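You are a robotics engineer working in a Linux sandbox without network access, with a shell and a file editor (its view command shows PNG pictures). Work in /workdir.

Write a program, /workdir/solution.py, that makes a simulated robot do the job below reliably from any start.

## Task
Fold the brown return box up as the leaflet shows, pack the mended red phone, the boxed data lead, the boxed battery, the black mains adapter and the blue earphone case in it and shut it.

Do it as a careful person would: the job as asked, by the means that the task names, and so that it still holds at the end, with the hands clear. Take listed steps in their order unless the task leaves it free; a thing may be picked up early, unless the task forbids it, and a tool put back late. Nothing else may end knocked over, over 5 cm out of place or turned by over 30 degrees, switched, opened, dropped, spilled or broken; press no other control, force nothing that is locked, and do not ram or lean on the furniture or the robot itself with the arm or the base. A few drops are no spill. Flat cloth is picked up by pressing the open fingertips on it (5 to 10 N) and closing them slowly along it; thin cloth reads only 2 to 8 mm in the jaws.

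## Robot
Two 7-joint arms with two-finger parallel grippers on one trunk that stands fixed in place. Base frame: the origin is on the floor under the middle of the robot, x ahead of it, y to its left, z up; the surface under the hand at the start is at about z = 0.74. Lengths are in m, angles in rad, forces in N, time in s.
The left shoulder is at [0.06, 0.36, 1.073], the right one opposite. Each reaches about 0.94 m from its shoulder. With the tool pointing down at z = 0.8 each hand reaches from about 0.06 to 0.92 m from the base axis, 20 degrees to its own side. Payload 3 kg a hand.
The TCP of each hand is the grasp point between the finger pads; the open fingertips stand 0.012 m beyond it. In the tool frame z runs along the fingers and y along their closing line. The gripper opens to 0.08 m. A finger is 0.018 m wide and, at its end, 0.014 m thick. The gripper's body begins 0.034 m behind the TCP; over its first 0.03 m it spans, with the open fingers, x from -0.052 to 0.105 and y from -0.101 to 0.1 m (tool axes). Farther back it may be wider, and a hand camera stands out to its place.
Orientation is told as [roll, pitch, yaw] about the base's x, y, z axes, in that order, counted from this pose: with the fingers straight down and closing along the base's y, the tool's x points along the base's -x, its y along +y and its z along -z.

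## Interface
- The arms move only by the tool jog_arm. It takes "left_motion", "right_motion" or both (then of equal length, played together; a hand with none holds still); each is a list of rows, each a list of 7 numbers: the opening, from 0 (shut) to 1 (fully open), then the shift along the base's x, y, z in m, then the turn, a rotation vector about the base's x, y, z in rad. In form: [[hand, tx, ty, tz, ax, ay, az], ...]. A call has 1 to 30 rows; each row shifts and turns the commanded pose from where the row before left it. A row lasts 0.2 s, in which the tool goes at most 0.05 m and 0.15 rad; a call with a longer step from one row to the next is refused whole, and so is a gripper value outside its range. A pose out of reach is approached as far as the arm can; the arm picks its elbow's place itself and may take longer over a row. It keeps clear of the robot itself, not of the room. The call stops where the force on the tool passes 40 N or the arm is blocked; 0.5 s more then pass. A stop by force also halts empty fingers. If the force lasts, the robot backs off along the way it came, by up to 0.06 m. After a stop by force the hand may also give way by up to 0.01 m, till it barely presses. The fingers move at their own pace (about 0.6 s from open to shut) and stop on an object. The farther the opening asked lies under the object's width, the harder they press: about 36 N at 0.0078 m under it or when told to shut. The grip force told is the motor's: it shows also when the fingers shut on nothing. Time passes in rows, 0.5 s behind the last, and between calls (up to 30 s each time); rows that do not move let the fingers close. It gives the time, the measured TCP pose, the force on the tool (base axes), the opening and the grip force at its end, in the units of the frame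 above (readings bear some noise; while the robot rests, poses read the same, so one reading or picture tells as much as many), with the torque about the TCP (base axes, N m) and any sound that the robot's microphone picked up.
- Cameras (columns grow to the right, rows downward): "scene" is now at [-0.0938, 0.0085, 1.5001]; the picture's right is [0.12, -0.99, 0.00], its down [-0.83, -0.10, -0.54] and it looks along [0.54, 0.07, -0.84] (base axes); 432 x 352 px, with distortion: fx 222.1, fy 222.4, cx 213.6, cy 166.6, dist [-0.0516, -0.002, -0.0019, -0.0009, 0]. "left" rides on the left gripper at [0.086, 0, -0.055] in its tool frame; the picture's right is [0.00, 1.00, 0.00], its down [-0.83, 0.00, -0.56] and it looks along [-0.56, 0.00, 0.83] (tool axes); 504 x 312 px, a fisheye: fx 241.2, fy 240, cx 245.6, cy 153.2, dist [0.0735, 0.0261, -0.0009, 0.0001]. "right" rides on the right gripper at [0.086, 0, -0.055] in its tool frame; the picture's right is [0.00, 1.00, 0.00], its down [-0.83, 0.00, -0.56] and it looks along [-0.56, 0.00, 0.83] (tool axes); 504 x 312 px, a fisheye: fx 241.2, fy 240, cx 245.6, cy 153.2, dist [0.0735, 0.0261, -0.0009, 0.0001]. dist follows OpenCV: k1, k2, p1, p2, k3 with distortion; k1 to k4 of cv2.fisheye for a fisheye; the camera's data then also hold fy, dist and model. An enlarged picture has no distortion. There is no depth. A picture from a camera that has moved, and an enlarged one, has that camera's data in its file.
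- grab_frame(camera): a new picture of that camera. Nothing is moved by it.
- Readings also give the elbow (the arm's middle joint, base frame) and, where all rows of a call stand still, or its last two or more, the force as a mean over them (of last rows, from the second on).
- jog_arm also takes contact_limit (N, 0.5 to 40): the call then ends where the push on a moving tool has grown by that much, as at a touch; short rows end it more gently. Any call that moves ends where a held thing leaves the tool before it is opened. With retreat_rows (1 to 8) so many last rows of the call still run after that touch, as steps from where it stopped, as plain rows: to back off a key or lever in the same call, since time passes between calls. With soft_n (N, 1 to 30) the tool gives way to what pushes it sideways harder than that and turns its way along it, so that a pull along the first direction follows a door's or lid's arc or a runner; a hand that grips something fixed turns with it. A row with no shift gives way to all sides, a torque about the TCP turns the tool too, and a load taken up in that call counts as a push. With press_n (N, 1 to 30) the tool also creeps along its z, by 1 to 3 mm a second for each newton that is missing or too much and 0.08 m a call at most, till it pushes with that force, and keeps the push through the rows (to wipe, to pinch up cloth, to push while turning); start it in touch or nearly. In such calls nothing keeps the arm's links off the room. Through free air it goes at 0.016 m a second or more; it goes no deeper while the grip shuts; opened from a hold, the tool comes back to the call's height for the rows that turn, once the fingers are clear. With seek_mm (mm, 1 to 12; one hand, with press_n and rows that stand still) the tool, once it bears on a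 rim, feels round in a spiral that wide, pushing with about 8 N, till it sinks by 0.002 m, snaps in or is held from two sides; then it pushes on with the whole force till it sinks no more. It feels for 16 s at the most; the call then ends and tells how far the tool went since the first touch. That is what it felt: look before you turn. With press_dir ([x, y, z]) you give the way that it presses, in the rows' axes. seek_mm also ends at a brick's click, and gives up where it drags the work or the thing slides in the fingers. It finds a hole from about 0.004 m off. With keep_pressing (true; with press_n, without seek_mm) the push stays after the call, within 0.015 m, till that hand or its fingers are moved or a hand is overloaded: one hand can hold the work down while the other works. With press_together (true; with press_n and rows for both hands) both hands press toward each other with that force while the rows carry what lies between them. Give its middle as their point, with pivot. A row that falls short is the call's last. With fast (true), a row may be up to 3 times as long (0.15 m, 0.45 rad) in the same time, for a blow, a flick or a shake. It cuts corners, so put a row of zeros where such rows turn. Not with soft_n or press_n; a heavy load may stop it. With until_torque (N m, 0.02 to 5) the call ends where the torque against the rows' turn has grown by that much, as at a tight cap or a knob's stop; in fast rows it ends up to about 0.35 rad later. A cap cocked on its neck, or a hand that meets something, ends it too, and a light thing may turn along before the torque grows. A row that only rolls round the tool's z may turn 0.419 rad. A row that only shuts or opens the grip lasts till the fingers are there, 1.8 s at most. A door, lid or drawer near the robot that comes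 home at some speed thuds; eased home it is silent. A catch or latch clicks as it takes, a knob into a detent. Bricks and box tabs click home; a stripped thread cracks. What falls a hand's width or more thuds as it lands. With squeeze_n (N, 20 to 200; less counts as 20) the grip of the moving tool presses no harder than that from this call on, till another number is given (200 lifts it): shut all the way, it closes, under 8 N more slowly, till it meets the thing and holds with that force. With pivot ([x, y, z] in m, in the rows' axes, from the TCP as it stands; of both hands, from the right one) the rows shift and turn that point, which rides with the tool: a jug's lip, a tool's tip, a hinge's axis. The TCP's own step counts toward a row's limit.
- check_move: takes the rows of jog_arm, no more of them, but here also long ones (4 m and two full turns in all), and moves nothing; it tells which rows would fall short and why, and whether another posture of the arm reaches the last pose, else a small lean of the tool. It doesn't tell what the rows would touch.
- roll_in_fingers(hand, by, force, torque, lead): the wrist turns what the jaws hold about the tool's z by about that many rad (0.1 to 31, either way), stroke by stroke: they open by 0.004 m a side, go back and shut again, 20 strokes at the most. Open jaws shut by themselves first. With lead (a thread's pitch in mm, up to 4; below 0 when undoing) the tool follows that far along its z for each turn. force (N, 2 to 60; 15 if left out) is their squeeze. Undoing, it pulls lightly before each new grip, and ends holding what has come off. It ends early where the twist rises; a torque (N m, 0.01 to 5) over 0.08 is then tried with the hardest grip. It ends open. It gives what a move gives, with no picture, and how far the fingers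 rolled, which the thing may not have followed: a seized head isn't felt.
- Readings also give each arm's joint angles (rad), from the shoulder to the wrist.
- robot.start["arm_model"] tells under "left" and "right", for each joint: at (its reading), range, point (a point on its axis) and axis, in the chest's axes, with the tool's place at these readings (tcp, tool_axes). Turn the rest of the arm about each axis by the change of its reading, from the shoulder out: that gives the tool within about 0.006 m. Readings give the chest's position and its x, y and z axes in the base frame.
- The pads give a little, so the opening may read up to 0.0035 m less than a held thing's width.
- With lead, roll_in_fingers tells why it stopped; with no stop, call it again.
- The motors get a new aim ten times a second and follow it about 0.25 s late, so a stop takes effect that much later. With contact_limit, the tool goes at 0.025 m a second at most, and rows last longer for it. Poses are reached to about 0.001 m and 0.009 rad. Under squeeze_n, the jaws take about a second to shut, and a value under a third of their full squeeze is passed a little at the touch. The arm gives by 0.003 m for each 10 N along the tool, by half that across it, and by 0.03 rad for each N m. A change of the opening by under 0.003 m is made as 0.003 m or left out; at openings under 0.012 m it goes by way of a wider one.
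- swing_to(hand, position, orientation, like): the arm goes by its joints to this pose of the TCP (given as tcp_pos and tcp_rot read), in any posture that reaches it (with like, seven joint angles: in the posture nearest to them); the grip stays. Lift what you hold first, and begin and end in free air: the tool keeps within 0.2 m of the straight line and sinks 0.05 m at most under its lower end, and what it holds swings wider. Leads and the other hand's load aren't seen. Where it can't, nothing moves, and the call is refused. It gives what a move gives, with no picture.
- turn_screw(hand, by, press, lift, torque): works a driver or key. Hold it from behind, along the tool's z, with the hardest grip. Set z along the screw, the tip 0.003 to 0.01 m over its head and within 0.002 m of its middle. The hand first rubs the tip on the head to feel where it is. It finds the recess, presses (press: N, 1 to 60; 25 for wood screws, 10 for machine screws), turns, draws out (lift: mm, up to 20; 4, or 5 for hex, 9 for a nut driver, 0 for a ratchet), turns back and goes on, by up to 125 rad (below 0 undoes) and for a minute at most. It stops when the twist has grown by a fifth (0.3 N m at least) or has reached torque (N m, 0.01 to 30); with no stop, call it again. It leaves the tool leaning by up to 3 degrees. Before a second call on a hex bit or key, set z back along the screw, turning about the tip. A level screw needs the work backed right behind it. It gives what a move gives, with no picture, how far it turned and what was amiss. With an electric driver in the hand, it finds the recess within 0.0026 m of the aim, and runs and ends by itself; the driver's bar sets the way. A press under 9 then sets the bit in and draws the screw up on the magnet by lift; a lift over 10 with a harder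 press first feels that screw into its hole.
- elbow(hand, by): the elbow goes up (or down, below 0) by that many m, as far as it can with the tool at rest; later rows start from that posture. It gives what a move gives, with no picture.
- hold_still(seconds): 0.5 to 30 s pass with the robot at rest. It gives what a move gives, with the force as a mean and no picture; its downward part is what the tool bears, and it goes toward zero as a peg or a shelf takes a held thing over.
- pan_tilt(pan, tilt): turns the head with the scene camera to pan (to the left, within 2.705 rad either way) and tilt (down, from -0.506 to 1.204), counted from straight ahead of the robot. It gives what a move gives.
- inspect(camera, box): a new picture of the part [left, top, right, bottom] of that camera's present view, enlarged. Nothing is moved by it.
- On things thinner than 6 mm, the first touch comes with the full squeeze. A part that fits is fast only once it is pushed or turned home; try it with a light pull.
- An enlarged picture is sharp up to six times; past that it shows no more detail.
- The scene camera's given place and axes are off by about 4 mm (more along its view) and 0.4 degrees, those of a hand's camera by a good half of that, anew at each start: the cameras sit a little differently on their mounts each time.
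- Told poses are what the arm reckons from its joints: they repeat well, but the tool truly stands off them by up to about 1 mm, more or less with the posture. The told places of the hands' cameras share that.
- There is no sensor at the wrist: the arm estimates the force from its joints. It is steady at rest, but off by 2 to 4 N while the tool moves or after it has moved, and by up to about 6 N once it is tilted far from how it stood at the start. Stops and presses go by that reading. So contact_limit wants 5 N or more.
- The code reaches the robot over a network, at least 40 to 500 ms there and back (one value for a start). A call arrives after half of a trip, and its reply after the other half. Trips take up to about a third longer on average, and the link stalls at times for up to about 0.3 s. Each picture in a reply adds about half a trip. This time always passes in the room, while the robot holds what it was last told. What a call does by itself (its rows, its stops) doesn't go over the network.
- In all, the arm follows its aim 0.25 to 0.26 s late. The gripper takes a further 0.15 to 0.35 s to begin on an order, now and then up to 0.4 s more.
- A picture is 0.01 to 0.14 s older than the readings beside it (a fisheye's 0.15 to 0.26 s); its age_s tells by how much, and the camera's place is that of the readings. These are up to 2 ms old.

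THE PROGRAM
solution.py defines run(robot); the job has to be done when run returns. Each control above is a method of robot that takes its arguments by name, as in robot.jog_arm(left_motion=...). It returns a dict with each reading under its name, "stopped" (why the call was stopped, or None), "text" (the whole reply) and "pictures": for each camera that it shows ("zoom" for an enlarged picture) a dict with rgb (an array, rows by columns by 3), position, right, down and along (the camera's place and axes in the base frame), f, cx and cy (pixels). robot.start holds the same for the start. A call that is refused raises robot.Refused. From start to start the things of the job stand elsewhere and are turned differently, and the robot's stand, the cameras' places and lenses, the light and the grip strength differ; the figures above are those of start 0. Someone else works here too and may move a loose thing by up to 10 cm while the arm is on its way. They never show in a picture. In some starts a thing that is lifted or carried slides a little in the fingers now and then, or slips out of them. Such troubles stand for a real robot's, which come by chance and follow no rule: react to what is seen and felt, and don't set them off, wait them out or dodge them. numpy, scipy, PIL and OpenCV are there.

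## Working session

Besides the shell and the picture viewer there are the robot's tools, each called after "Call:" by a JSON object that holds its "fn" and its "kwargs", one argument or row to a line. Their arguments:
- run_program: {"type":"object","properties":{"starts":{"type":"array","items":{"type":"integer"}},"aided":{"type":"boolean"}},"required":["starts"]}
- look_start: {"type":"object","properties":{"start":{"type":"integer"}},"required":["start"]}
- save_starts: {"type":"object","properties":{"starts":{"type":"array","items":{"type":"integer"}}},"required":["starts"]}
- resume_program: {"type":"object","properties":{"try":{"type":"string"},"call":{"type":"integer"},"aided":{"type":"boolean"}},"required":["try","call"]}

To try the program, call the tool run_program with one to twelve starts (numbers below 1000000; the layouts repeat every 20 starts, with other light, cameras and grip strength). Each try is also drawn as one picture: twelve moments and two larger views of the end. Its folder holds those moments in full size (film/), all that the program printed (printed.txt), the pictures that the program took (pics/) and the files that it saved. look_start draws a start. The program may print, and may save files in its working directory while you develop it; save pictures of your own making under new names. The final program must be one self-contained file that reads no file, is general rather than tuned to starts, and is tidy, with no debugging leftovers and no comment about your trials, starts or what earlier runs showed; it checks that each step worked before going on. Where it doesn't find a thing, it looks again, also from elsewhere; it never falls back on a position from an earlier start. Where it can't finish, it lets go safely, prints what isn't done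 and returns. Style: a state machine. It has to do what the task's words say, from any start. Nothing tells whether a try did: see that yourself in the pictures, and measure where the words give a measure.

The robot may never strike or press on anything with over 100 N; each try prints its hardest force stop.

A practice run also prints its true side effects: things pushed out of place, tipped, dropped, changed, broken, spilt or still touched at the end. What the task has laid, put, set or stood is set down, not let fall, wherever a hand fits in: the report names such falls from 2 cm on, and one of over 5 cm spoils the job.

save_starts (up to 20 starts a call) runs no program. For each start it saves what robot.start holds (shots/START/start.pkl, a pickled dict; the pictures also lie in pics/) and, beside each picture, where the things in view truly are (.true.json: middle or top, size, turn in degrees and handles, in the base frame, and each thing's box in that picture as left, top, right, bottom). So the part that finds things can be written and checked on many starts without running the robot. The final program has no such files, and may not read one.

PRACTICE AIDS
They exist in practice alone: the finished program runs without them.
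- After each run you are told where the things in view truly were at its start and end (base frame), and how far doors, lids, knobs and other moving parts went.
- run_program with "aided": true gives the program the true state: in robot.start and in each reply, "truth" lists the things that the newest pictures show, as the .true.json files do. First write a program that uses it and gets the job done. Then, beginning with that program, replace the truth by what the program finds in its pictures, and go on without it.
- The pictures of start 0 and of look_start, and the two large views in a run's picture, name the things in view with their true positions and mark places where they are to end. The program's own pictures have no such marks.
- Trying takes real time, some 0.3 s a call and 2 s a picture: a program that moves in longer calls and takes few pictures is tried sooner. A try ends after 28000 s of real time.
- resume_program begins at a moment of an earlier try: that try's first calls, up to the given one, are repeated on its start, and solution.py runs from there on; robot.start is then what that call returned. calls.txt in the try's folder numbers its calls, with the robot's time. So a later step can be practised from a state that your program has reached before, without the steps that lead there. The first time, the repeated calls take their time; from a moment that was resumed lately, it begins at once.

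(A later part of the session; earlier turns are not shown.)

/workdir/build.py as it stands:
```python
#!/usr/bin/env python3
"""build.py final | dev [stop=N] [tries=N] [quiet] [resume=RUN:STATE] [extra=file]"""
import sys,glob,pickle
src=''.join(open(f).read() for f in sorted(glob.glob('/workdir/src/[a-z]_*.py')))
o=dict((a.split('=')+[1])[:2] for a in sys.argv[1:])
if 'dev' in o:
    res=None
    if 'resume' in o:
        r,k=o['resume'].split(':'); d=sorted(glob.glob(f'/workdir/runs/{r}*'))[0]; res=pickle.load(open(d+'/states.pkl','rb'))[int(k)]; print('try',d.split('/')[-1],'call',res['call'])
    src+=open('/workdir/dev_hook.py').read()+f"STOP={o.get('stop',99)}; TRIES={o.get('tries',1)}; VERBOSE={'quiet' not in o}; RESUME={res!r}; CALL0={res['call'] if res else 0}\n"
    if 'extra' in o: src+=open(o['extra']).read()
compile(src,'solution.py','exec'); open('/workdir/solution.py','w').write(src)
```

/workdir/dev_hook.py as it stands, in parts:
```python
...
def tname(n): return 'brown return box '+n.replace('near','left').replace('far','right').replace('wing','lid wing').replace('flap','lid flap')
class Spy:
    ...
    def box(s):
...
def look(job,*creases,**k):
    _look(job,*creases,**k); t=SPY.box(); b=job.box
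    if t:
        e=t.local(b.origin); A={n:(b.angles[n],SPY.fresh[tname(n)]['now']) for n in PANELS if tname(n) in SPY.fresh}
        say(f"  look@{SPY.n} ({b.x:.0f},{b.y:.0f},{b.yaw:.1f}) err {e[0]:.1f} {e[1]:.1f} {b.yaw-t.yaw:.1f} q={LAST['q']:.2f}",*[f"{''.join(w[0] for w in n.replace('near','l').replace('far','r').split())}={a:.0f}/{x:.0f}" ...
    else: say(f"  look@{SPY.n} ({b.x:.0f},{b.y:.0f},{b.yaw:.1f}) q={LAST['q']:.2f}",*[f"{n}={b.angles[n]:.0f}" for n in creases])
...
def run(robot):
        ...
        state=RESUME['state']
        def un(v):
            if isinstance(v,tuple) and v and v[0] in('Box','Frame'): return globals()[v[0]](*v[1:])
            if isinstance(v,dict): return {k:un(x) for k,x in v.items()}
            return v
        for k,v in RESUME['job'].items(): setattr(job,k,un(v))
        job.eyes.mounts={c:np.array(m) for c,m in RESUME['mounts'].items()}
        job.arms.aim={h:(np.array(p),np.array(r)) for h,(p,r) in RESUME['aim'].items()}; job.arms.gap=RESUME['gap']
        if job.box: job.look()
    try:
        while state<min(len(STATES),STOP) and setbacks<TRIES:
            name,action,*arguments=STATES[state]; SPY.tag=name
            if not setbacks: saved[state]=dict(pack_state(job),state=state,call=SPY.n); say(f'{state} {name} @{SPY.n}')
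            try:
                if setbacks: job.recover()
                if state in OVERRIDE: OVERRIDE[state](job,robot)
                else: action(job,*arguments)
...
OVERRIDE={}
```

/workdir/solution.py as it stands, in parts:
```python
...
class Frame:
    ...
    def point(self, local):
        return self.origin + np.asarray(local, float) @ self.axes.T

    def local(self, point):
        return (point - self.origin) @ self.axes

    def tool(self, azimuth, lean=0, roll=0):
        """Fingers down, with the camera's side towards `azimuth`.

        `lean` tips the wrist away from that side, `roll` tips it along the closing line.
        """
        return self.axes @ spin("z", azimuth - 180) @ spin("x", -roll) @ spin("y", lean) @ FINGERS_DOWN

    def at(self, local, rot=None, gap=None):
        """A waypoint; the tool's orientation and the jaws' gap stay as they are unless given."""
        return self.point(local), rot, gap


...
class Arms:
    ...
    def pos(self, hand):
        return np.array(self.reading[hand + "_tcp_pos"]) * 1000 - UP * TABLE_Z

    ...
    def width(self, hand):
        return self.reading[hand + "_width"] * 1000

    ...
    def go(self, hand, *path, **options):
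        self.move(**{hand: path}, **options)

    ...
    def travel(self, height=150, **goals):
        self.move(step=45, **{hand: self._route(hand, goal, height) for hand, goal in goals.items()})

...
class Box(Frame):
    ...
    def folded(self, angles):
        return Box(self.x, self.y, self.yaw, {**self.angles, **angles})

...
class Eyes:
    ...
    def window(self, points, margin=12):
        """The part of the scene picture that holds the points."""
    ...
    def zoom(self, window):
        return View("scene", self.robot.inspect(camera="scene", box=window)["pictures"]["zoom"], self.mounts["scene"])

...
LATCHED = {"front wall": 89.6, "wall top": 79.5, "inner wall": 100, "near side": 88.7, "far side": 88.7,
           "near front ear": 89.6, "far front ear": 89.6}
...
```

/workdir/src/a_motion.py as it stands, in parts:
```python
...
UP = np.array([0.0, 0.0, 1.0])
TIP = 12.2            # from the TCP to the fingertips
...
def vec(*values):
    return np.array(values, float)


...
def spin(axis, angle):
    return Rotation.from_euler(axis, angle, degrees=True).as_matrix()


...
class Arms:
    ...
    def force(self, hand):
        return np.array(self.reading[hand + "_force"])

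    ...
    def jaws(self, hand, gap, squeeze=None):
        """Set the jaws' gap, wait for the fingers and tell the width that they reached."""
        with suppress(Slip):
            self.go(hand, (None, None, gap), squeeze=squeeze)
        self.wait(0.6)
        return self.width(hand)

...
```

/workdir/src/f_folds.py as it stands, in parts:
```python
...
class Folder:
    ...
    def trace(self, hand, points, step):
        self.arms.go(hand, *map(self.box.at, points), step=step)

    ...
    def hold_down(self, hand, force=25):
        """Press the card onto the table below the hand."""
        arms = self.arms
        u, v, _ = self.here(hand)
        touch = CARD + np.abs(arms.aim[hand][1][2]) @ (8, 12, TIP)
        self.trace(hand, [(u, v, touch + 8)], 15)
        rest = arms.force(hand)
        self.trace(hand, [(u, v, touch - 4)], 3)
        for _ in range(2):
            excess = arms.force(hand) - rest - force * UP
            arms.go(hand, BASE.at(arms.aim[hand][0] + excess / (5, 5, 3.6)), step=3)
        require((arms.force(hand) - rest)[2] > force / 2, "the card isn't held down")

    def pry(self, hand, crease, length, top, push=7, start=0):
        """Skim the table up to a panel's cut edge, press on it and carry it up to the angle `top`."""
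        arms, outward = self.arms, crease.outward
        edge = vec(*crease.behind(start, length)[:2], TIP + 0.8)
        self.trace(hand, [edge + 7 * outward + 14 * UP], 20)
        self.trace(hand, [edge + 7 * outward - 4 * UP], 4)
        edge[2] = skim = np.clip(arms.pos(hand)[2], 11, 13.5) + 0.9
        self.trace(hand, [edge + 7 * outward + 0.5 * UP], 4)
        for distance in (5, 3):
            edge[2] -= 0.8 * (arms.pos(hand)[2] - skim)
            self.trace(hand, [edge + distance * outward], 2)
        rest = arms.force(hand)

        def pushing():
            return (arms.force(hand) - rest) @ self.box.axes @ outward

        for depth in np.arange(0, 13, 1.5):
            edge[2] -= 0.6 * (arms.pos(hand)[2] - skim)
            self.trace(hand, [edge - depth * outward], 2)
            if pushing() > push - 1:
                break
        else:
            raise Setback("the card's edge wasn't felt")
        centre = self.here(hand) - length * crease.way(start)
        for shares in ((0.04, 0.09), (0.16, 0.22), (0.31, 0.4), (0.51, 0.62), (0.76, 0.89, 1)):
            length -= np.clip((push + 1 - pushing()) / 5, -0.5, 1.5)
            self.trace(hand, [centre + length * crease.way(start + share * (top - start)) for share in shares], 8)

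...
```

View /workdir/runs/052_start0/film.png

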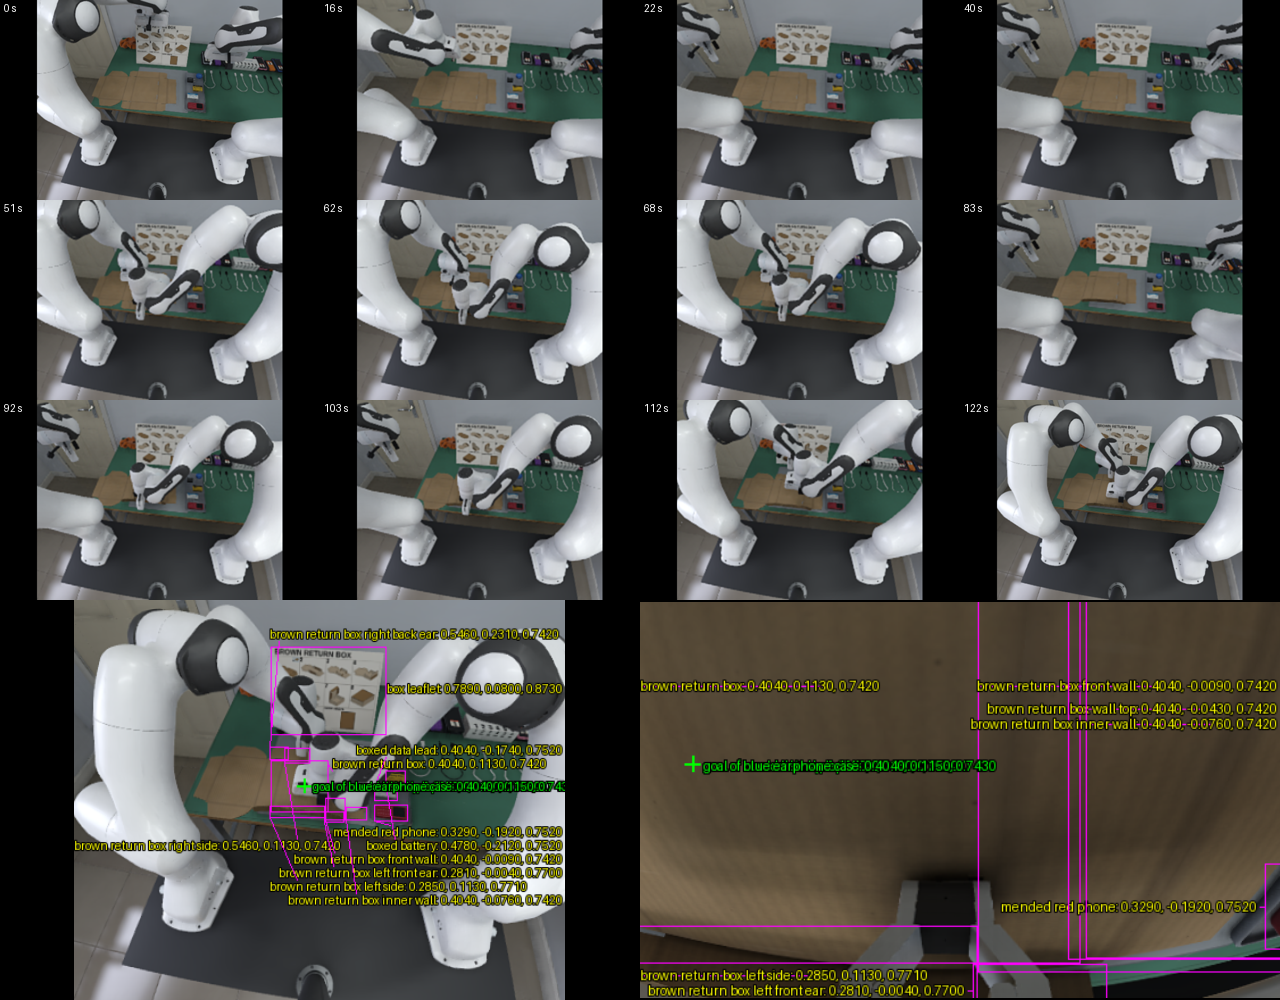

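```bash
cd /workdir; python3 - <<'E'
p='src/f_folds.py'; s=open(p).read()
s=s.replace('''        self.trace(hand, [(u, v, touch + 8)], 15)
        rest = arms.force(hand)
        self.trace(hand, [(u, v, touch - 4)], 3)''','''        self.trace(hand, [(u, v, touch + 5)], 15)
        rest = arms.force(hand)
        self.trace(hand, [(u, v, touch - 4)], 1.3)''')
s=s.replace('''        self.trace(hand, [edge + 7 * outward + 14 * UP], 20)
        self.trace(hand, [edge + 7 * outward - 4 * UP], 4)''','''        self.trace(hand, [edge + 7 * outward + 4 * UP], 15)
        self.trace(hand, [edge + 7 * outward - 4 * UP], 1.2)''')
open(p,'w').write(s)
E
./build.py dev tries=1 resume=051:2
```

```text
try 051_start0 call 47
```

Call:
{"fn": "resume_program", "kwargs": {
  "try": "051_start0",
  "call": 47,
  "aided": true
}}

```text
start 0: the program ran to its end; ended at 422 s after 200 calls; force stops 0; side effects: return box is still touched; picture: runs/053_start0/film.png
truly, at the start (base frame, m): brown return box middle [0.434, 0.16, 0.741], turned 3.0 degrees; mended red phone middle [0.329, -0.192, 0.752], turned -90.0 degrees; brown return box inside top [0.434, 0.162, 0.743], turned 3.0 degrees; boxed data lead middle [0.404, -0.174, 0.752], turned -90.0 degrees; boxed battery middle [0.478, -0.212, 0.752], turned -90.0 degrees; black mains adapter middle [0.549, -0.168, 0.754], turned -90.0 degrees; blue earphone case middle [0.599, -0.23, 0.753], turned -90.0 degrees; box leaflet middle [0.789, 0.08, 0.873], turned -89.0 degrees; grey goods tray middle [0.461, -0.192, 0.744], turned -90.0 degrees; white charging lead middle [0.567, -0.31, 0.742]; brown return box right side middle [0.576, 0.167, 0.741], turned to 0.0 degrees (shut 90.0, open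 0.0); black charging lead middle [0.567, -0.434, 0.742]; brown return box right front ear middle [0.581, 0.049, 0.741], turned to -0.0 degrees (shut 90.0, open 0.0); small flat plug middle [0.666, -0.284, 0.744], turned -90.0 degrees; wide plug middle [0.667, -0.336, 0.744], turned -90.0 degrees; brown return box right back ear middle [0.57, 0.284, 0.741], turned to 0.0 degrees (shut 90.0, open 0.0)
truly, at the end (base frame, m): brown return box middle [0.516, 0.146, 0.741], turned 0.0 degrees; mended red phone middle [0.329, -0.192, 0.752], turned -90.0 degrees; brown return box inside top [0.516, 0.148, 0.743], turned 0.0 degrees; boxed data lead middle [0.404, -0.174, 0.752], turned -90.0 degrees; boxed battery middle [0.478, -0.212, 0.752], turned -90.0 degrees; black mains adapter middle [0.549, -0.168, 0.754], turned -90.0 degrees; blue earphone case middle [0.599, -0.23, 0.753], turned -90.0 degrees; brown return box right front ear middle [0.599, 0.057, 0.773], turned to 89.6 degrees (shut 90.0, open 0.0); brown return box back wall middle [0.517, 0.268, 0.741], turned to 0.0 degrees (shut 90.0, open 0.0); brown return box inner wall middle [0.516, 0.062, 0.775], turned to 109.1 degrees (shut 90.0, open 0.0); brown return box front wall middle [0.516, 0.054, 0.772], turned to 89.9 degrees (shut 90.0, open 0.0); brown return box wall top middle [0.516, 0.058, 0.804], turned to 69.5 degrees (shut 90.0, open 0.0); brown return box left back ear middle [0.434, 0.235, 0.773], turned to 88.6 degrees (shut 90.0, open 0.0); brown return box right back ear middle [0.6, 0.236, 0.773], turned to 86.7 degrees (shut 90.0, open 0.0); brown return box right side middle [0.629, 0.146, 0.772], turned to 88.3 degrees (shut 90.0, open 0.0); brown return box left side middle [0.404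, 0.147, 0.772], turned to 88.3 degrees (shut 90.0, open 0.0)
truly, parts that move: brown return box right side turns from 90 (shut) to 0 (open) degrees: 0 at the start, 0 to 145.6 on the way, 88.3 at the end; brown return box right front ear turns from 90 (shut) to 0 (open) degrees: -0 at the start, -23.2 to 172 on the way, 89.6 at the end; brown return box right back ear turns from 90 (shut) to 0 (open) degrees: 0 at the start, -23.1 to 167.3 on the way, 86.7 at the end; brown return box lid flap turns from 90 (shut) to 0 (open) degrees: -0 at the start, -0 to -0 on the way, 0 at the end; brown return box lid turns from 90 (shut) to 0 (open) degrees: 0 at the start, -0.1 to 0.2 on the way, -0 at the end; brown return box right lid wing turns from 90 (shut) to 0 (open) degrees: 0 at the start, 0 to 0.1 on the way, 0.1 at the end; brown return box left lid wing turns from 90 (shut) to 0 (open) degrees: 0 at the start, 0 to 0 on the way, 0 at the end; brown return box left side turns from 90 (shut) to 0 (open) degrees: 76 at the start, 72.3 to 91.6 on the way, 88.3 at the end
  look@51 (435,159,2.8) err -0.3 -0.8 -0.0 q=0.93
2 raise the far side @51
  look@61 (403,112,0.3) err -0.9 -0.6 -0.1 q=0.91
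  look@86 (402,113,0.6) err -0.6 -1.1 0.1 q=0.89
3 turn in the far back ear @86
  look@106 (402,113,0.6) err -0.8 -1.3 0.0 q=0.90
4 turn in the far front ear @106
  look@126 (402,113,0.5) err -0.9 -1.4 0.0 q=0.91
5 turn in the near back ear @126
  look@136 (515,146,-0.1) err -0.0 -1.7 0.1 q=0.98
  look@156 (515,146,-0.1) err -0.3 -1.9 0.1 q=0.99
6 turn in the near front ear @156
  look@178 (514,146,-0.0) err -0.5 -1.6 -0.0 q=0.99
7 roll the front wall over @178
!! 7 roll the front wall over @246: the tabs didn't click home
   q [-0.106, 0.49, 0.356, 2.485, 0.244, 0.148, -0.04] [0.426, 0.85, 0.272, 1.59, -0.131, 0.864, 0.717]
   {'rfe': 89.6, 'iw': 109.1, 'fw': 89.9, 'wt': 69.5, 'lbe': 88.6, 'rbe': 86.7, 'rs': 88.3, 'ls': 88.3}
end state 7/18 calls 247 clock 421.2 real 392
```

```bash
cd /workdir; tail -34 runs/053_start0/trace.txt | cut -c1-200
```

```text
214 roll the front jog_ t=374.0 r[ 61.5 -107.8 115.1] F[-1.8 -2.8 0.2] w41.5
215 roll the front jog_ t=375.4 r[ 61.8 -82.6 108.4] F[-1.4 -1.9 0.3] w46.2
216 roll the front jog_ t=376.9 r[ 61.7 -70.6 93.7] F[-3.8 2.6 9.2] w47.0
217 roll the front jog_ t=380.7 l[ 1.5 100.9 79.5] F[0.7 0. 1.3] w0.0
218 roll the front jog_ t=382.0 l[-4.7 91.7 47.6] F[0.1 0.1 0.9] w0.0
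219 roll the front jog_ t=383.2 l[ 4. 91.8 42.6] F[0.1 0.5 4.5] w0.0
220 roll the front jog_ t=384.3 l[10.6 91.5 39.2] F[0.6 0. 2.6] w0.0
221 roll the front jog_ t=385.4 l[14.4 91.5 36.7] F[ 1.1 -0.2 4.9] w0.0
222 roll the front jog_ t=387.0 l[ 1.1 91.5 62.5] F[-0.8 0.4 -0.2] w0.0
223 roll the front jog_ t=388.5 l[ 7.9 91.6 48.5] F[-1.7 0.7 0.4] w0.0
224 roll the front jog_ t=389.7 l[-0.7 91. 42.7] F[-0.6 0.3 1.7] w0.0
225 roll the front jog_ t=390.8 l[-6.4 91.8 39.6] F[-0.6 0.7 2.7] w0.0
226 roll the front jog_ t=391.8 l[-11. 91.7 37.3] F[-0.1 0.4 4.9] w0.0
227 roll the front jog_ t=393.5 l[ 1.4 91.8 62.8] F[-0.3 -0.4 -1.1] w0.0
228 roll the front jog_ t=397.3 l[ -8.8 101.7 149.4] F[ 0.5 -0.2 -1.4] w0.0
229 roll the front jog_ t=399.0 r[ 61.9 -71. 74. ] F[-3.1 -0.5 3.3] w46.5
230 roll the front jog_ t=400.2 r[ 62.2 -72.3 63. ] F[-2.4 -0.2 4.5] w42.8
231 roll the front jog_ t=401.5 r[ 62.5 -75.6 56.1] F[-3.3 0.3 6.6] w35.7
232 roll the front jog_ t=402.7 r[ 62.8 -78.1 46.5] F[-1.9 1.6 5.1] w30.0
233 roll the front jog_ t=404.0 r[ 62.2 -75.2 37.8] F[-1.8 -0.2 3.8] w36.2
234 roll the front jog_ t=405.0 r[ 61.9 -81.2 36.4] F[-2.5 0.5 0.4] w24.8
235 roll the front jog_ t=405.9 r[ 61.8 -84.1 37.1] F[-1.1 1.1 1. ] w18.7
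236 roll the front hold t=407.1 l[ -8.9 101.4 149.4] F[-0.1 -0.8 -1.1] w0.0 r[ 61.8 -84.2 37.3] F[-1.6 0.5 1.6] w18.5
237 roll the front jog_ t=408.1 l[ -8.8 79.2 109. ] F[-0.7 -0.2 -0.4] w0.0
238 roll the front jog_ t=410.0 l[-8.4 78.8 22.4] F[-0.7 -0.6 -0.7] w0.0
239 roll the front jog_ t=412.0 l[-8.7 79.3 16.5] F[-2.6 -1.3 9.9] w0.0
240 roll the front jog_ t=412.9 l[-8.7 79.3 16.5] F[-0.6 -1.3 9.9] w0.0
241 roll the front jog_ t=413.8 l[-8.7 79.3 16.2] F[-1.4 -1.2 12.5] w0.0
242 roll the front jog_ t=415.3 r[ 62.3 -87.2 37.2] F[-1.7 -1.1 2.7] w13.0
243 roll the front jog_ t=416.4 r[ 62.3 -88.3 37.1] F[1.2 4.8 0.6] w11.2
244 roll the front jog_ t=417.8 r[ 62.3 -88.5 37. ] F[-0.9 0.9 4.1] w9.7
245 roll the front jog_ t=420.0 r[ 61.8 -88.8 37.3] F[-1.3 -0.4 0.5] w40.3
246 roll the front hold t=421.2 l[-8.6 79.2 16.2] F[-1. -1.5 12.2] w0.0 r[ 61.8 -88.7 37.3] F[-1.4 -0.3 0.5] w40.3
!! 7 roll the front wall over @246: the tabs didn't click home
```

```bash
cd /workdir; grep -n "swin" runs/053_start0/trace.txt | cut -c1-150; grep "roll the front" runs/053_start0/trace.txt | head -36 | cut -c1-4,20-200
```

```text
140:176 turn in the ne swin t=321.4 l[-94.4 415.3 269.9] F[-0.3 0.2 1.3] w0.0 r[ -63.9 -585.6 269.8] F[-1.1 -0.1 -0.4] w64.0
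7 roll over @178
179 jog_ t=326.7 l[ -9. 79.5 110.2] F[-1. -0.1 -0.1] w0.0 r[ 62.2 -244.8 80.3] F[-1. -0.9 -0.7] w0.3
181 jog_ t=328.9 l[-8.3 79.3 22.3] F[-0.4 0.2 0.3] w0.0
182 jog_ t=330.9 l[-8.6 79.3 16.5] F[-3.2 -0. 10.3] w0.0
183 jog_ t=332.0 l[-8.4 79.3 16. ] F[-3. -0. 17.2] w0.0
184 jog_ t=332.8 l[-8.3 79.3 15.5] F[-4.4 0.3 22.1] w0.0
185 jog_ t=335.2 r[ 61.3 -243.4 17.8] F[-0.7 -0.7 -0.4] w0.5
186 jog_ t=337.3 r[ 61.3 -243.5 13.5] F[-4.1 -3.1 8. ] w0.5
187 jog_ t=338.3 r[ 61.3 -243.6 15.9] F[-0.7 -0.6 -0.7] w0.5
188 jog_ t=339.5 r[ 61.3 -241.6 13.9] F[-1.3 -1.3 -1. ] w0.5
189 jog_ t=340.6 r[ 61.8 -239.5 14.6] F[-1.2 -0.1 -1.2] w0.5
190 jog_ t=341.6 r[ 61.4 -235.9 13.5] F[-1.9 -2. -1. ] w0.5
191 jog_ t=342.4 r[ 62. -234.7 14.8] F[-0.9 -1.5 -1.2] w0.5
192 jog_ t=343.3 r[ 61.8 -234.4 14.4] F[-1.8 -5.2 2.8] w0.0
193 jog_ t=344.4 r[ 61.9 -233.9 22.4] F[-0.7 -2.8 -1.1] w0.0
194 jog_ t=345.4 r[ 61.7 -232.1 34.6] F[ 0. -4.5 -0.6] w0.0
195 jog_ t=346.9 r[ 61.7 -228.3 50.4] F[ 0.5 -4.3 -1.5] w0.0
196 jog_ t=348.3 r[ 61.7 -220.6 70.1] F[-0.1 -4.9 -1.4] w0.0
197 jog_ t=350.2 r[ 61.9 -200.7 98.5] F[-1.7 -4.3 -0.5] w0.0
198 jog_ t=351.2 r[ 61.5 -238.4 98.9] F[-1.2 -0.2 0.1] w0.5
199 jog_ t=353.2 r[ 61.7 -243.1 18. ] F[-1.4 -1.3 -0.1] w0.5
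200 jog_ t=355.3 r[ 61.5 -243.1 13.6] F[-3.7 -1.3 6.1] w0.5
201 jog_ t=356.5 r[ 61.7 -242.7 15.8] F[-1.8 -0.6 -0.2] w0.5
202 jog_ t=357.6 r[ 61.4 -241.4 14.8] F[-1.9 -0.9 -0.5] w0.5
203 jog_ t=358.7 r[ 61.4 -239.2 14.2] F[-1.9 -0.6 -0.9] w0.5
204 jog_ t=359.8 r[ 61.6 -236.2 14.4] F[-1.1 -0.8 -1. ] w0.5
205 jog_ t=360.6 r[ 61.1 -234.2 14.7] F[-1.3 -1.5 -0.4] w0.5
206 jog_ t=361.5 r[ 61.8 -233.8 13.8] F[-2.3 -1.9 -0.3] w0.3
207 jog_ t=362.4 r[ 61.6 -233.2 14.2] F[-1.4 -5.6 -0.2] w0.0
208 jog_ t=363.4 r[ 61.8 -232.4 17.3] F[-0.8 -4.5 -1. ] w0.0
209 jog_ t=364.4 r[ 61.8 -231.9 20.7] F[-1.1 -5. -0.7] w0.0
210 jog_ t=365.5 r[ 61.9 -231.1 25.3] F[-0.9 -5.7 -1.6] w0.0
211 jog_ t=366.6 r[ 62. -229.9 30.8] F[-0.9 -6.3 -1. ] w0.0
212 jog_ t=367.8 r[ 61.9 -227.4 40.7] F[-0.1 -7.1 -0.1] w0.0
213 jog_ t=371.7 r[ 61.7 -151.3 101.4] F[-1.9 -3.5 0. ] w0.0
214 jog_ t=374.0 r[ 61.5 -107.8 115.1] F[-1.8 -2.8 0.2] w41.5
```

```bash
cd /workdir; cat > /tmp/x.py <<'E'
def exp(job,robot):
    arms=job.arms; box=job.box=job.box.folded(LATCHED); job.look(); box=job.box
    def ang(t):
        job.eyes.zoom(job.eyes.window(box.point([(0,-90,0),(100,-90,60),(-100,-90,60)]))); print(t,arms.force('right'),box.local(arms.pos('right')),arms.width('right'),'click' in arms.reading['text'],[SPY.fresh.get(tname(n),{}).get('now') for n in('front wall','wall top','inner wall')])
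    ang('start')
    arms.travel(140,right=box.at((0,-86,110),box.tool(180),0))
    arms.go('right',box.at((0,-86,84)),step=10)
    for z in (79,77,75,73,71):
        arms.go('right',box.at((0,-86,z)),step=1.3); ang(z)
    arms.go('right',box.at((0,-86,100)),step=10); ang('off')
OVERRIDE[7]=exp
E
./build.py dev tries=1 resume=053:107 stop=8 extra=/tmp/x.py; sed -i 's/if job.box: job.look()/if job.box and state not in OVERRIDE: job.look()/' dev_hook.py solution.py
```

```text
try 053_start0 call 247
```

Call:
{"fn": "resume_program", "kwargs": {
  "try": "053_start0",
  "call": 247,
  "aided": true
}}

```text
start 0: the program ran to its end; ended at 441 s after 19 calls; force stops 0; side effects: none; picture: runs/054_start0/film.png
truly, at the start (base frame, m): brown return box middle [0.434, 0.16, 0.741], turned 3.0 degrees; mended red phone middle [0.329, -0.192, 0.752], turned -90.0 degrees; brown return box inside top [0.434, 0.162, 0.743], turned 3.0 degrees; boxed data lead middle [0.404, -0.174, 0.752], turned -90.0 degrees; boxed battery middle [0.478, -0.212, 0.752], turned -90.0 degrees; black mains adapter middle [0.549, -0.168, 0.754], turned -90.0 degrees; blue earphone case middle [0.599, -0.23, 0.753], turned -90.0 degrees; box leaflet middle [0.789, 0.08, 0.873], turned -89.0 degrees; grey goods tray middle [0.461, -0.192, 0.744], turned -90.0 degrees; white charging lead middle [0.567, -0.31, 0.742]; brown return box right side middle [0.576, 0.167, 0.741], turned to 0.0 degrees (shut 90.0, open 0.0); black charging lead middle [0.567, -0.434, 0.742]; brown return box right front ear middle [0.581, 0.049, 0.741], turned to -0.0 degrees (shut 90.0, open 0.0); small flat plug middle [0.666, -0.284, 0.744], turned -90.0 degrees; wide plug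 middle [0.667, -0.336, 0.744], turned -90.0 degrees; brown return box right back ear middle [0.57, 0.284, 0.741], turned to 0.0 degrees (shut 90.0, open 0.0)
truly, at the end (base frame, m): brown return box middle [0.516, 0.146, 0.742], turned 0.0 degrees; mended red phone middle [0.329, -0.192, 0.752], turned -90.0 degrees; brown return box inside top [0.516, 0.148, 0.743], turned 0.0 degrees; boxed data lead middle [0.404, -0.174, 0.752], turned -90.0 degrees; boxed battery middle [0.478, -0.212, 0.752], turned -90.0 degrees; black mains adapter middle [0.549, -0.168, 0.754], turned -90.0 degrees; blue earphone case middle [0.599, -0.23, 0.753], turned -90.0 degrees; brown return box wall top middle [0.516, 0.058, 0.804], turned to 69.6 degrees (shut 90.0, open 0.0); brown return box inner wall middle [0.516, 0.062, 0.775], turned to 108.8 degrees (shut 90.0, open 0.0); brown return box front wall middle [0.516, 0.055, 0.772], turned to 89.8 degrees (shut 90.0, open 0.0); brown return box right front ear middle [0.599, 0.057, 0.773], turned to 89.6 degrees (shut 90.0, open 0.0); brown return box left front ear middle [0.433, 0.058, 0.773], turned to 89.6 degrees (shut 90.0, open 0.0); brown return box right side middle [0.629, 0.146, 0.772], turned to 88.3 degrees (shut 90.0, open 0.0); brown return box left side middle [0.404, 0.147, 0.772], turned to 88.3 degrees (shut 90.0, open 0.0); brown return box left back ear middle [0.434, 0.235, 0.773], turned to 88.6 degrees (shut 90.0, open 0.0); brown return box right back ear middle [0.6, 0.236, 0.773], turned to 86.7 degrees (shut 90.0, open 0.0)
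truly, parts that move: brown return box right side turns from 90 (shut) to 0 (open) degrees: 0 at the start, 0 to 145.6 on the way, 88.3 at the end; brown return box right front ear turns from 90 (shut) to 0 (open) degrees: -0 at the start, -23.2 to 172 on the way, 89.6 at the end; brown return box right back ear turns from 90 (shut) to 0 (open) degrees: 0 at the start, -23.1 to 167.3 on the way, 86.7 at the end; brown return box lid flap turns from 90 (shut) to 0 (open) degrees: -0 at the start, -0 to -0 on the way, 0 at the end; brown return box lid turns from 90 (shut) to 0 (open) degrees: 0 at the start, -0.1 to 0.2 on the way, -0 at the end; brown return box right lid wing turns from 90 (shut) to 0 (open) degrees: 0 at the start, 0 to 0.1 on the way, 0.1 at the end; brown return box left lid wing turns from 90 (shut) to 0 (open) degrees: 0 at the start, 0 to 0 on the way, 0 at the end; brown return box left side turns from 90 (shut) to 0 (open) degrees: 76 at the start, 72.3 to 91.6 on the way, 88.3 at the end
7 roll the front wall over @247
  look@251 (516,145,-0.2) err -0.2 -1.0 0.1 q=0.97
start [-1.6 -0.5 -1.2] [ -63.5 -585.7  270.4] 40.300000000000004 False [None, None, None]
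79 [-1.3  0.6 -0.5] [  1.  -86.9  80.2] 0.0 False [89.9, 69.5, 109.0]
77 [-2.3  0.5 -0.6] [  0.6 -86.7  79. ] 0.0 False [89.9, 69.5, 109.0]
75 [-2.8 -0.5  2. ] [  0.9 -86.6  77.9] 0.0 False [89.9, 69.5, 109.0]
73 [-4.7 -2.3  7.1] [  0.9 -86.6  77.7] 0.0 False [89.9, 69.6, 108.9]
71 [-5.  -2.8  9.4] [  0.9 -86.5  77.7] 0.0 False [89.9, 69.6, 108.8]
off [-2.4  0.1 -0.8] [  1.  -86.9 101.3] 0.0 False [89.8, 69.6, 108.8]
end state 8/18 calls 266 clock 440.3 real 17
```

```bash
cd /workdir; cat > /tmp/x.py <<'E'
def exp(job,robot):
    arms=job.arms; box=job.box; u=62
    def ang(t):
        txt=arms.reading['text']
        job.eyes.zoom(job.eyes.window(box.point([(0,-90,0),(100,-90,60),(-100,-90,60)]))); print(t,arms.force('right'),box.local(arms.pos('right')),round(arms.width('right'),1),'click' in txt,[SPY.fresh.get(tname(n),{}).get('now') for n in('front wall','wall top','inner wall')])
    ang('start')
    arms.jaws('right',0); ang('shut')
    for roll in (-2,-4,-6,-3,0,3,6,9,4,0):
        place = vec(u, -93.5, 22) + spin("x", roll) @ (0, arms.width('right') / 2, TIP)
        with suppress(Slip): arms.go('right', box.at(place, box.tool(180, 10, -roll)), turn=1.7)
        ang(roll)
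    arms.jaws('right',40); ang('open')
OVERRIDE[7]=exp
E
./build.py dev tries=1 resume=053:107 stop=8 extra=/tmp/x.py
```

```text
try 053_start0 call 247
```

Call:
{"fn": "resume_program", "kwargs": {
  "try": "053_start0",
  "call": 247,
  "aided": true
}}

```text
start 0: the program ran to its end; ended at 443 s after 29 calls; force stops 0; side effects: return box is still touched; picture: runs/055_start0/film.png
truly, at the start (base frame, m): brown return box middle [0.434, 0.16, 0.741], turned 3.0 degrees; mended red phone middle [0.329, -0.192, 0.752], turned -90.0 degrees; brown return box inside top [0.434, 0.162, 0.743], turned 3.0 degrees; boxed data lead middle [0.404, -0.174, 0.752], turned -90.0 degrees; boxed battery middle [0.478, -0.212, 0.752], turned -90.0 degrees; black mains adapter middle [0.549, -0.168, 0.754], turned -90.0 degrees; blue earphone case middle [0.599, -0.23, 0.753], turned -90.0 degrees; box leaflet middle [0.789, 0.08, 0.873], turned -89.0 degrees; grey goods tray middle [0.461, -0.192, 0.744], turned -90.0 degrees; white charging lead middle [0.567, -0.31, 0.742]; brown return box right side middle [0.576, 0.167, 0.741], turned to 0.0 degrees (shut 90.0, open 0.0); black charging lead middle [0.567, -0.434, 0.742]; brown return box right front ear middle [0.581, 0.049, 0.741], turned to -0.0 degrees (shut 90.0, open 0.0); small flat plug middle [0.666, -0.284, 0.744], turned -90.0 degrees; wide plug middle [0.667, -0.336, 0.744], turned -90.0 degrees; brown return box right back ear middle [0.57, 0.284, 0.741], turned to 0.0 degrees (shut 90.0, open 0.0)
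truly, at the end (base frame, m): brown return box middle [0.517, 0.146, 0.741], turned 0.0 degrees; mended red phone middle [0.329, -0.192, 0.752], turned -90.0 degrees; brown return box inside top [0.517, 0.148, 0.743], turned 0.0 degrees; boxed data lead middle [0.404, -0.174, 0.752], turned -90.0 degrees; boxed battery middle [0.478, -0.212, 0.752], turned -90.0 degrees; black mains adapter middle [0.549, -0.168, 0.754], turned -90.0 degrees; blue earphone case middle [0.599, -0.23, 0.753], turned -90.0 degrees; brown return box back wall middle [0.517, 0.268, 0.741], turned to 0.0 degrees (shut 90.0, open 0.0); brown return box inner wall middle [0.516, 0.061, 0.774], turned to 101.9 degrees (shut 90.0, open 0.0); brown return box front wall middle [0.516, 0.054, 0.772], turned to 89.7 degrees (shut 90.0, open 0.0); brown return box wall top middle [0.516, 0.057, 0.803], turned to 77.3 degrees (shut 90.0, open 0.0); brown return box left back ear middle [0.434, 0.235, 0.773], turned to 88.6 degrees (shut 90.0, open 0.0); brown return box right back ear middle [0.6, 0.236, 0.773], turned to 86.6 degrees (shut 90.0, open 0.0); brown return box right side middle [0.629, 0.145, 0.772], turned to 88.6 degrees (shut 90.0, open 0.0); brown return box left side middle [0.405, 0.146, 0.772], turned to 88.6 degrees (shut 90.0, open 0.0); brown return box left front ear middle [0.434, 0.058, 0.773], turned to 89.6 degrees (shut 90.0, open 0.0)
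truly, parts that move: brown return box right side turns from 90 (shut) to 0 (open) degrees: 0 at the start, 0 to 88.6 on the way, 88.6 at the end; brown return box right front ear turns from 90 (shut) to 0 (open) degrees: -0 at the start, -0 to -0 on the way, -0 at the end; brown return box right back ear turns from 90 (shut) to 0 (open) degrees: 0 at the start, 0 to 86.7 on the way, 86.6 at the end; brown return box back wall turns from 90 (shut) to 0 (open) degrees: 0 at the start, 0 to 0.1 on the way, 0 at the end; brown return box inner wall turns from 90 (shut) to 0 (open) degrees: 109.1 at the start, 101.9 to 112.9 on the way, 101.9 at the end; brown return box front wall turns from 90 (shut) to 0 (open) degrees: 89.9 at the start, 89.7 to 90.4 on the way, 89.7 at the end; brown return box wall top turns from 90 (shut) to 0 (open) degrees: 69.5 at the start, 67 to 77.4 on the way, 77.3 at the end; brown return box left back ear turns from 90 (shut) to 0 (open) degrees: 88.6 at the start, 88.6 to 88.6 on the way, 88.6 at the end
7 roll the front wall over @247
start [-1.3 -0.4  0.5] [ 61.8 -88.8  37. ] 40.3 False [89.9, 69.5, 109.0]
shut [-0.4 -0.1 -0.2] [ 61.6 -88.9  37.1] 9.2 False [90.0, 70.2, 109.9]
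-2 [-2.7 -1.3  1.1] [ 61.6 -88.7  37. ] 9.2 False [90.3, 71.4, 108.7]
-4 [-4.1 -0.8  2.3] [ 61.7 -88.7  36.9] 9.5 False [90.4, 73.0, 107.1]
-6 [-2.5 -1.5  2.7] [ 61.9 -88.5  37.2] 9.7 False [90.4, 75.0, 105.2]
-3 [-1.9 -0.2  2.7] [ 62.  -88.7  36.9] 9.2 False [90.3, 72.8, 107.4]
0 [-2.2  2.8  3.5] [ 62.  -88.8  37. ] 9.2 False [89.9, 70.7, 109.4]
3 [-1.6  4.8  2.8] [ 61.9 -88.7  37. ] 9.2 False [90.0, 69.1, 111.0]
6 [-0.9  5.   0.5] [ 61.9 -88.8  36.9] 10.0 False [90.0, 68.1, 111.9]
9 [-1.4  6.4 -0.3] [ 61.9 -89.   36.9] 11.0 False [90.0, 67.0, 112.9]
4 [ 0.   3.3 -0.7] [ 61.9 -88.9  36.5] 9.7 False [89.8, 73.1, 107.0]
0 [-0.7  3.9  0.8] [ 62.1 -89.   36.6] 9.2 False [89.7, 77.4, 102.9]
open [-2.1 -0.8 -0.1] [ 62.  -89.1  36.7] 40.3 False [89.7, 77.3, 101.9]
end state 8/18 calls 276 clock 442.9 real 45
```

```bash
cd /workdir; cat > /tmp/x.py <<'E'
def exp(job,robot):
    arms=job.arms; box=job.box
    def ang(t):
        txt=arms.reading['text']
        job.eyes.zoom(job.eyes.window(box.point([(0,-90,0),(100,-90,60),(-100,-90,60)]))); print(t,arms.force('right'),box.local(arms.pos('right')),round(arms.width('right'),1),'click' in txt,[SPY.fresh.get(tname(n),{}).get('now') for n in('front wall','wall top','inner wall')])
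    arms.go('right',box.at((62,-86,100)),box.at((40,-86,100),None,0),step=20)
    arms.go('right',box.at((40,-86,82)),step=10)
    for z in (73,71,69,67,65.5,64):
        arms.go('right',box.at((40,-86,z)),step=1.3); ang(z)
        if arms.force('right')[2]>33: break
    arms.go('right',box.at((40,-86,100)),step=10); ang('off')
OVERRIDE[7]=exp
E
./build.py dev tries=1 resume=053:107 stop=8 extra=/tmp/x.py
```

```text
try 053_start0 call 247
```

Call:
{"fn": "resume_program", "kwargs": {
  "try": "053_start0",
  "call": 247,
  "aided": true
}}

```text
start 0: the program ran to its end; ended at 437 s after 18 calls; force stops 0; side effects: return box is still touched; picture: runs/056_start0/film.png
truly, at the start (base frame, m): brown return box middle [0.434, 0.16, 0.741], turned 3.0 degrees; mended red phone middle [0.329, -0.192, 0.752], turned -90.0 degrees; brown return box inside top [0.434, 0.162, 0.743], turned 3.0 degrees; boxed data lead middle [0.404, -0.174, 0.752], turned -90.0 degrees; boxed battery middle [0.478, -0.212, 0.752], turned -90.0 degrees; black mains adapter middle [0.549, -0.168, 0.754], turned -90.0 degrees; blue earphone case middle [0.599, -0.23, 0.753], turned -90.0 degrees; box leaflet middle [0.789, 0.08, 0.873], turned -89.0 degrees; grey goods tray middle [0.461, -0.192, 0.744], turned -90.0 degrees; white charging lead middle [0.567, -0.31, 0.742]; brown return box right side middle [0.576, 0.167, 0.741], turned to 0.0 degrees (shut 90.0, open 0.0); black charging lead middle [0.567, -0.434, 0.742]; brown return box right front ear middle [0.581, 0.049, 0.741], turned to -0.0 degrees (shut 90.0, open 0.0); small flat plug middle [0.666, -0.284, 0.744], turned -90.0 degrees; wide plug middle [0.667, -0.336, 0.744], turned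 -90.0 degrees; brown return box right back ear middle [0.57, 0.284, 0.741], turned to 0.0 degrees (shut 90.0, open 0.0)
truly, at the end (base frame, m): brown return box middle [0.517, 0.146, 0.741], turned 0.0 degrees; mended red phone middle [0.329, -0.192, 0.752], turned -90.0 degrees; brown return box inside top [0.517, 0.148, 0.743], turned 0.0 degrees; boxed data lead middle [0.404, -0.174, 0.752], turned -90.0 degrees; boxed battery middle [0.478, -0.212, 0.752], turned -90.0 degrees; black mains adapter middle [0.549, -0.168, 0.754], turned -90.0 degrees; blue earphone case middle [0.599, -0.23, 0.753], turned -90.0 degrees; brown return box back wall middle [0.517, 0.269, 0.741], turned to 0.0 degrees (shut 90.0, open 0.0); brown return box wall top middle [0.516, 0.058, 0.804], turned to 69.5 degrees (shut 90.0, open 0.0); brown return box left back ear middle [0.434, 0.235, 0.773], turned to 88.6 degrees (shut 90.0, open 0.0); brown return box inner wall middle [0.516, 0.062, 0.775], turned to 108.7 degrees (shut 90.0, open 0.0); brown return box front wall middle [0.516, 0.055, 0.772], turned to 89.8 degrees (shut 90.0, open 0.0); brown return box right back ear middle [0.6, 0.236, 0.773], turned to 86.7 degrees (shut 90.0, open 0.0); brown return box left side middle [0.404, 0.147, 0.772], turned to 88.3 degrees (shut 90.0, open 0.0); brown return box right side middle [0.629, 0.146, 0.772], turned to 88.3 degrees (shut 90.0, open 0.0); brown return box left front ear middle [0.433, 0.058, 0.773], turned to 89.6 degrees (shut 90.0, open 0.0)
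truly, parts that move: brown return box right side turns from 90 (shut) to 0 (open) degrees: 0 at the start, 0 to 88.3 on the way, 88.3 at the end; brown return box right front ear turns from 90 (shut) to 0 (open) degrees: -0 at the start, -0 to -0 on the way, -0 at the end; brown return box right back ear turns from 90 (shut) to 0 (open) degrees: 0 at the start, 0 to 86.7 on the way, 86.7 at the end; brown return box back wall turns from 90 (shut) to 0 (open) degrees: 0 at the start, 0 to 0 on the way, 0 at the end; brown return box inner wall turns from 90 (shut) to 0 (open) degrees: 109.1 at the start, 108.7 to 109.4 on the way, 108.7 at the end; brown return box front wall turns from 90 (shut) to 0 (open) degrees: 89.9 at the start, 89.8 to 90.4 on the way, 89.8 at the end; brown return box wall top turns from 90 (shut) to 0 (open) degrees: 69.5 at the start, 68.9 to 69.5 on the way, 69.5 at the end; brown return box left back ear turns from 90 (shut) to 0 (open) degrees: 88.6 at the start, 88.6 to 88.6 on the way, 88.6 at the end
7 roll the front wall over @247
73 [-4.9 -3.8  9.9] [ 39.6 -86.9  79. ] 0.0 False [89.9, 69.5, 108.9]
71 [-6.6 -5.3 14.2] [ 39.6 -86.8  79. ] 0.0 False [89.9, 69.5, 108.8]
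69 [-8.2 -6.  18.4] [ 39.6 -86.4  78.9] 0.0 False [90.3, 69.0, 109.3]
67 [-9.5 -5.7 22.4] [ 39.8 -86.1  79. ] 0.0 False [90.4, 68.9, 109.4]
65.5 [-10.5  -6.6  24.5] [ 39.8 -86.1  78.9] 0.0 False [90.4, 68.9, 109.4]
64 [-12.2  -8.   28.8] [ 39.8 -86.   78.9] 0.0 False [90.4, 68.9, 109.3]
off [-2.  -1.4 -2.5] [ 39.2 -87.2 101.4] 0.0 False [89.8, 69.5, 108.7]
end state 8/18 calls 265 clock 436.4 real 22
```

```bash
cd /workdir; cat > /tmp/x.py <<'E'
def exp(job,robot):
    arms=job.arms; box=job.box; u=62
    def ang(t):
        txt=arms.reading['text']
        job.eyes.zoom(job.eyes.window(box.point([(0,-90,0),(100,-90,60),(-100,-90,60)]))); print(t,arms.force('right'),box.local(arms.pos('right')),round(arms.width('right'),1),txt.count('click'),[SPY.fresh.get(tname(n),{}).get('now') for n in('front wall','wall top','inner wall')])
    arms.jaws('right',0); ang('shut')
    for roll in (9,0,-3,-6,-9,-12,0):
        place = vec(u, -93.5, 22) + spin("x", roll) @ (0, arms.width('right') / 2, TIP)
        with suppress(Slip): arms.go('right', box.at(place, box.tool(180, 10, -roll)), turn=1.7)
        ang(roll)
    arms.jaws('right',40); ang('open')
OVERRIDE[7]=exp
E
./build.py dev tries=1 resume=053:107 stop=8 extra=/tmp/x.py
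```

```text
try 053_start0 call 247
```

Call:
{"fn": "resume_program", "kwargs": {
  "try": "053_start0",
  "call": 247,
  "aided": true
}}

```text
start 0: the program ran to its end; ended at 440 s after 22 calls; force stops 0; side effects: return box is still touched; picture: runs/057_start0/film.png
truly, at the start (base frame, m): brown return box middle [0.434, 0.16, 0.741], turned 3.0 degrees; mended red phone middle [0.329, -0.192, 0.752], turned -90.0 degrees; brown return box inside top [0.434, 0.162, 0.743], turned 3.0 degrees; boxed data lead middle [0.404, -0.174, 0.752], turned -90.0 degrees; boxed battery middle [0.478, -0.212, 0.752], turned -90.0 degrees; black mains adapter middle [0.549, -0.168, 0.754], turned -90.0 degrees; blue earphone case middle [0.599, -0.23, 0.753], turned -90.0 degrees; box leaflet middle [0.789, 0.08, 0.873], turned -89.0 degrees; grey goods tray middle [0.461, -0.192, 0.744], turned -90.0 degrees; white charging lead middle [0.567, -0.31, 0.742]; brown return box right side middle [0.576, 0.167, 0.741], turned to 0.0 degrees (shut 90.0, open 0.0); black charging lead middle [0.567, -0.434, 0.742]; brown return box right front ear middle [0.581, 0.049, 0.741], turned to -0.0 degrees (shut 90.0, open 0.0); small flat plug middle [0.666, -0.284, 0.744], turned -90.0 degrees; wide plug middle [0.667, -0.336, 0.744], turned -90.0 degrees; brown return box right back ear middle [0.57, 0.284, 0.741], turned to 0.0 degrees (shut 90.0, open 0.0)
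truly, at the end (base frame, m): brown return box middle [0.517, 0.146, 0.741], turned 0.0 degrees; mended red phone middle [0.329, -0.192, 0.752], turned -90.0 degrees; brown return box inside top [0.517, 0.148, 0.743], turned 0.0 degrees; boxed data lead middle [0.404, -0.174, 0.752], turned -90.0 degrees; boxed battery middle [0.478, -0.212, 0.752], turned -90.0 degrees; black mains adapter middle [0.549, -0.168, 0.754], turned -90.0 degrees; blue earphone case middle [0.599, -0.23, 0.753], turned -90.0 degrees; brown return box back wall middle [0.517, 0.268, 0.741], turned to 0.0 degrees (shut 90.0, open 0.0); brown return box inner wall middle [0.516, 0.061, 0.774], turned to 101.0 degrees (shut 90.0, open 0.0); brown return box front wall middle [0.516, 0.054, 0.772], turned to 89.7 degrees (shut 90.0, open 0.0); brown return box wall top middle [0.516, 0.058, 0.803], turned to 78.2 degrees (shut 90.0, open 0.0); brown return box left back ear middle [0.435, 0.235, 0.773], turned to 88.6 degrees (shut 90.0, open 0.0); brown return box right back ear middle [0.6, 0.236, 0.773], turned to 86.7 degrees (shut 90.0, open 0.0); brown return box right side middle [0.629, 0.146, 0.772], turned to 88.8 degrees (shut 90.0, open 0.0); brown return box left side middle [0.405, 0.147, 0.772], turned to 88.8 degrees (shut 90.0, open 0.0); brown return box left front ear middle [0.434, 0.058, 0.773], turned to 89.6 degrees (shut 90.0, open 0.0)
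truly, parts that move: brown return box right side turns from 90 (shut) to 0 (open) degrees: 0 at the start, 0 to 88.8 on the way, 88.8 at the end; brown return box right front ear turns from 90 (shut) to 0 (open) degrees: -0 at the start, -0 to -0 on the way, -0 at the end; brown return box right back ear turns from 90 (shut) to 0 (open) degrees: 0 at the start, 0 to 86.7 on the way, 86.7 at the end; brown return box back wall turns from 90 (shut) to 0 (open) degrees: 0 at the start, 0 to 0.1 on the way, 0 at the end; brown return box inner wall turns from 90 (shut) to 0 (open) degrees: 109.1 at the start, 99.5 to 113.2 on the way, 101 at the end; brown return box front wall turns from 90 (shut) to 0 (open) degrees: 89.9 at the start, 89.7 to 90.4 on the way, 89.7 at the end; brown return box wall top turns from 90 (shut) to 0 (open) degrees: 69.5 at the start, 66.7 to 80.9 on the way, 78.2 at the end; brown return box left back ear turns from 90 (shut) to 0 (open) degrees: 88.6 at the start, 88.6 to 88.6 on the way, 88.6 at the end
7 roll the front wall over @247
shut [-1.5 -0.5  0.2] [ 61.6 -88.9  37.1] 9.2 0 [90.0, 70.4, 109.7]
9 [-0.3  8.6 -0.8] [ 61.4 -89.3  37. ] 11.0 0 [90.1, 66.7, 113.2]
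0 [-0.7 -0.3  1.9] [ 61.3 -89.3  36.6] 9.2 0 [89.8, 76.6, 103.6]
-3 [-1.6  0.7  0.8] [ 61.3 -89.   36.5] 9.5 0 [90.4, 78.7, 101.6]
-6 [-3.7 -3.3  3.6] [ 61.4 -89.   36.3] 9.7 2 [90.4, 79.9, 100.5]
-9 [-3.6 -2.7  5.2] [ 61.8 -88.9  36. ] 10.7 0 [90.4, 80.4, 100.0]
-12 [-4.4 -6.6  5.4] [ 62.1 -88.6  35.9] 11.8 0 [90.4, 80.9, 99.5]
0 [-0.3 -3.   0. ] [ 62.2 -89.   35.3] 9.2 0 [89.7, 78.6, 101.7]
open [-0.9  0.1 -0.6] [ 61.4 -88.7  35.7] 40.3 0 [89.7, 78.2, 101.0]
end state 8/18 calls 269 clock 440.1 real 37
```

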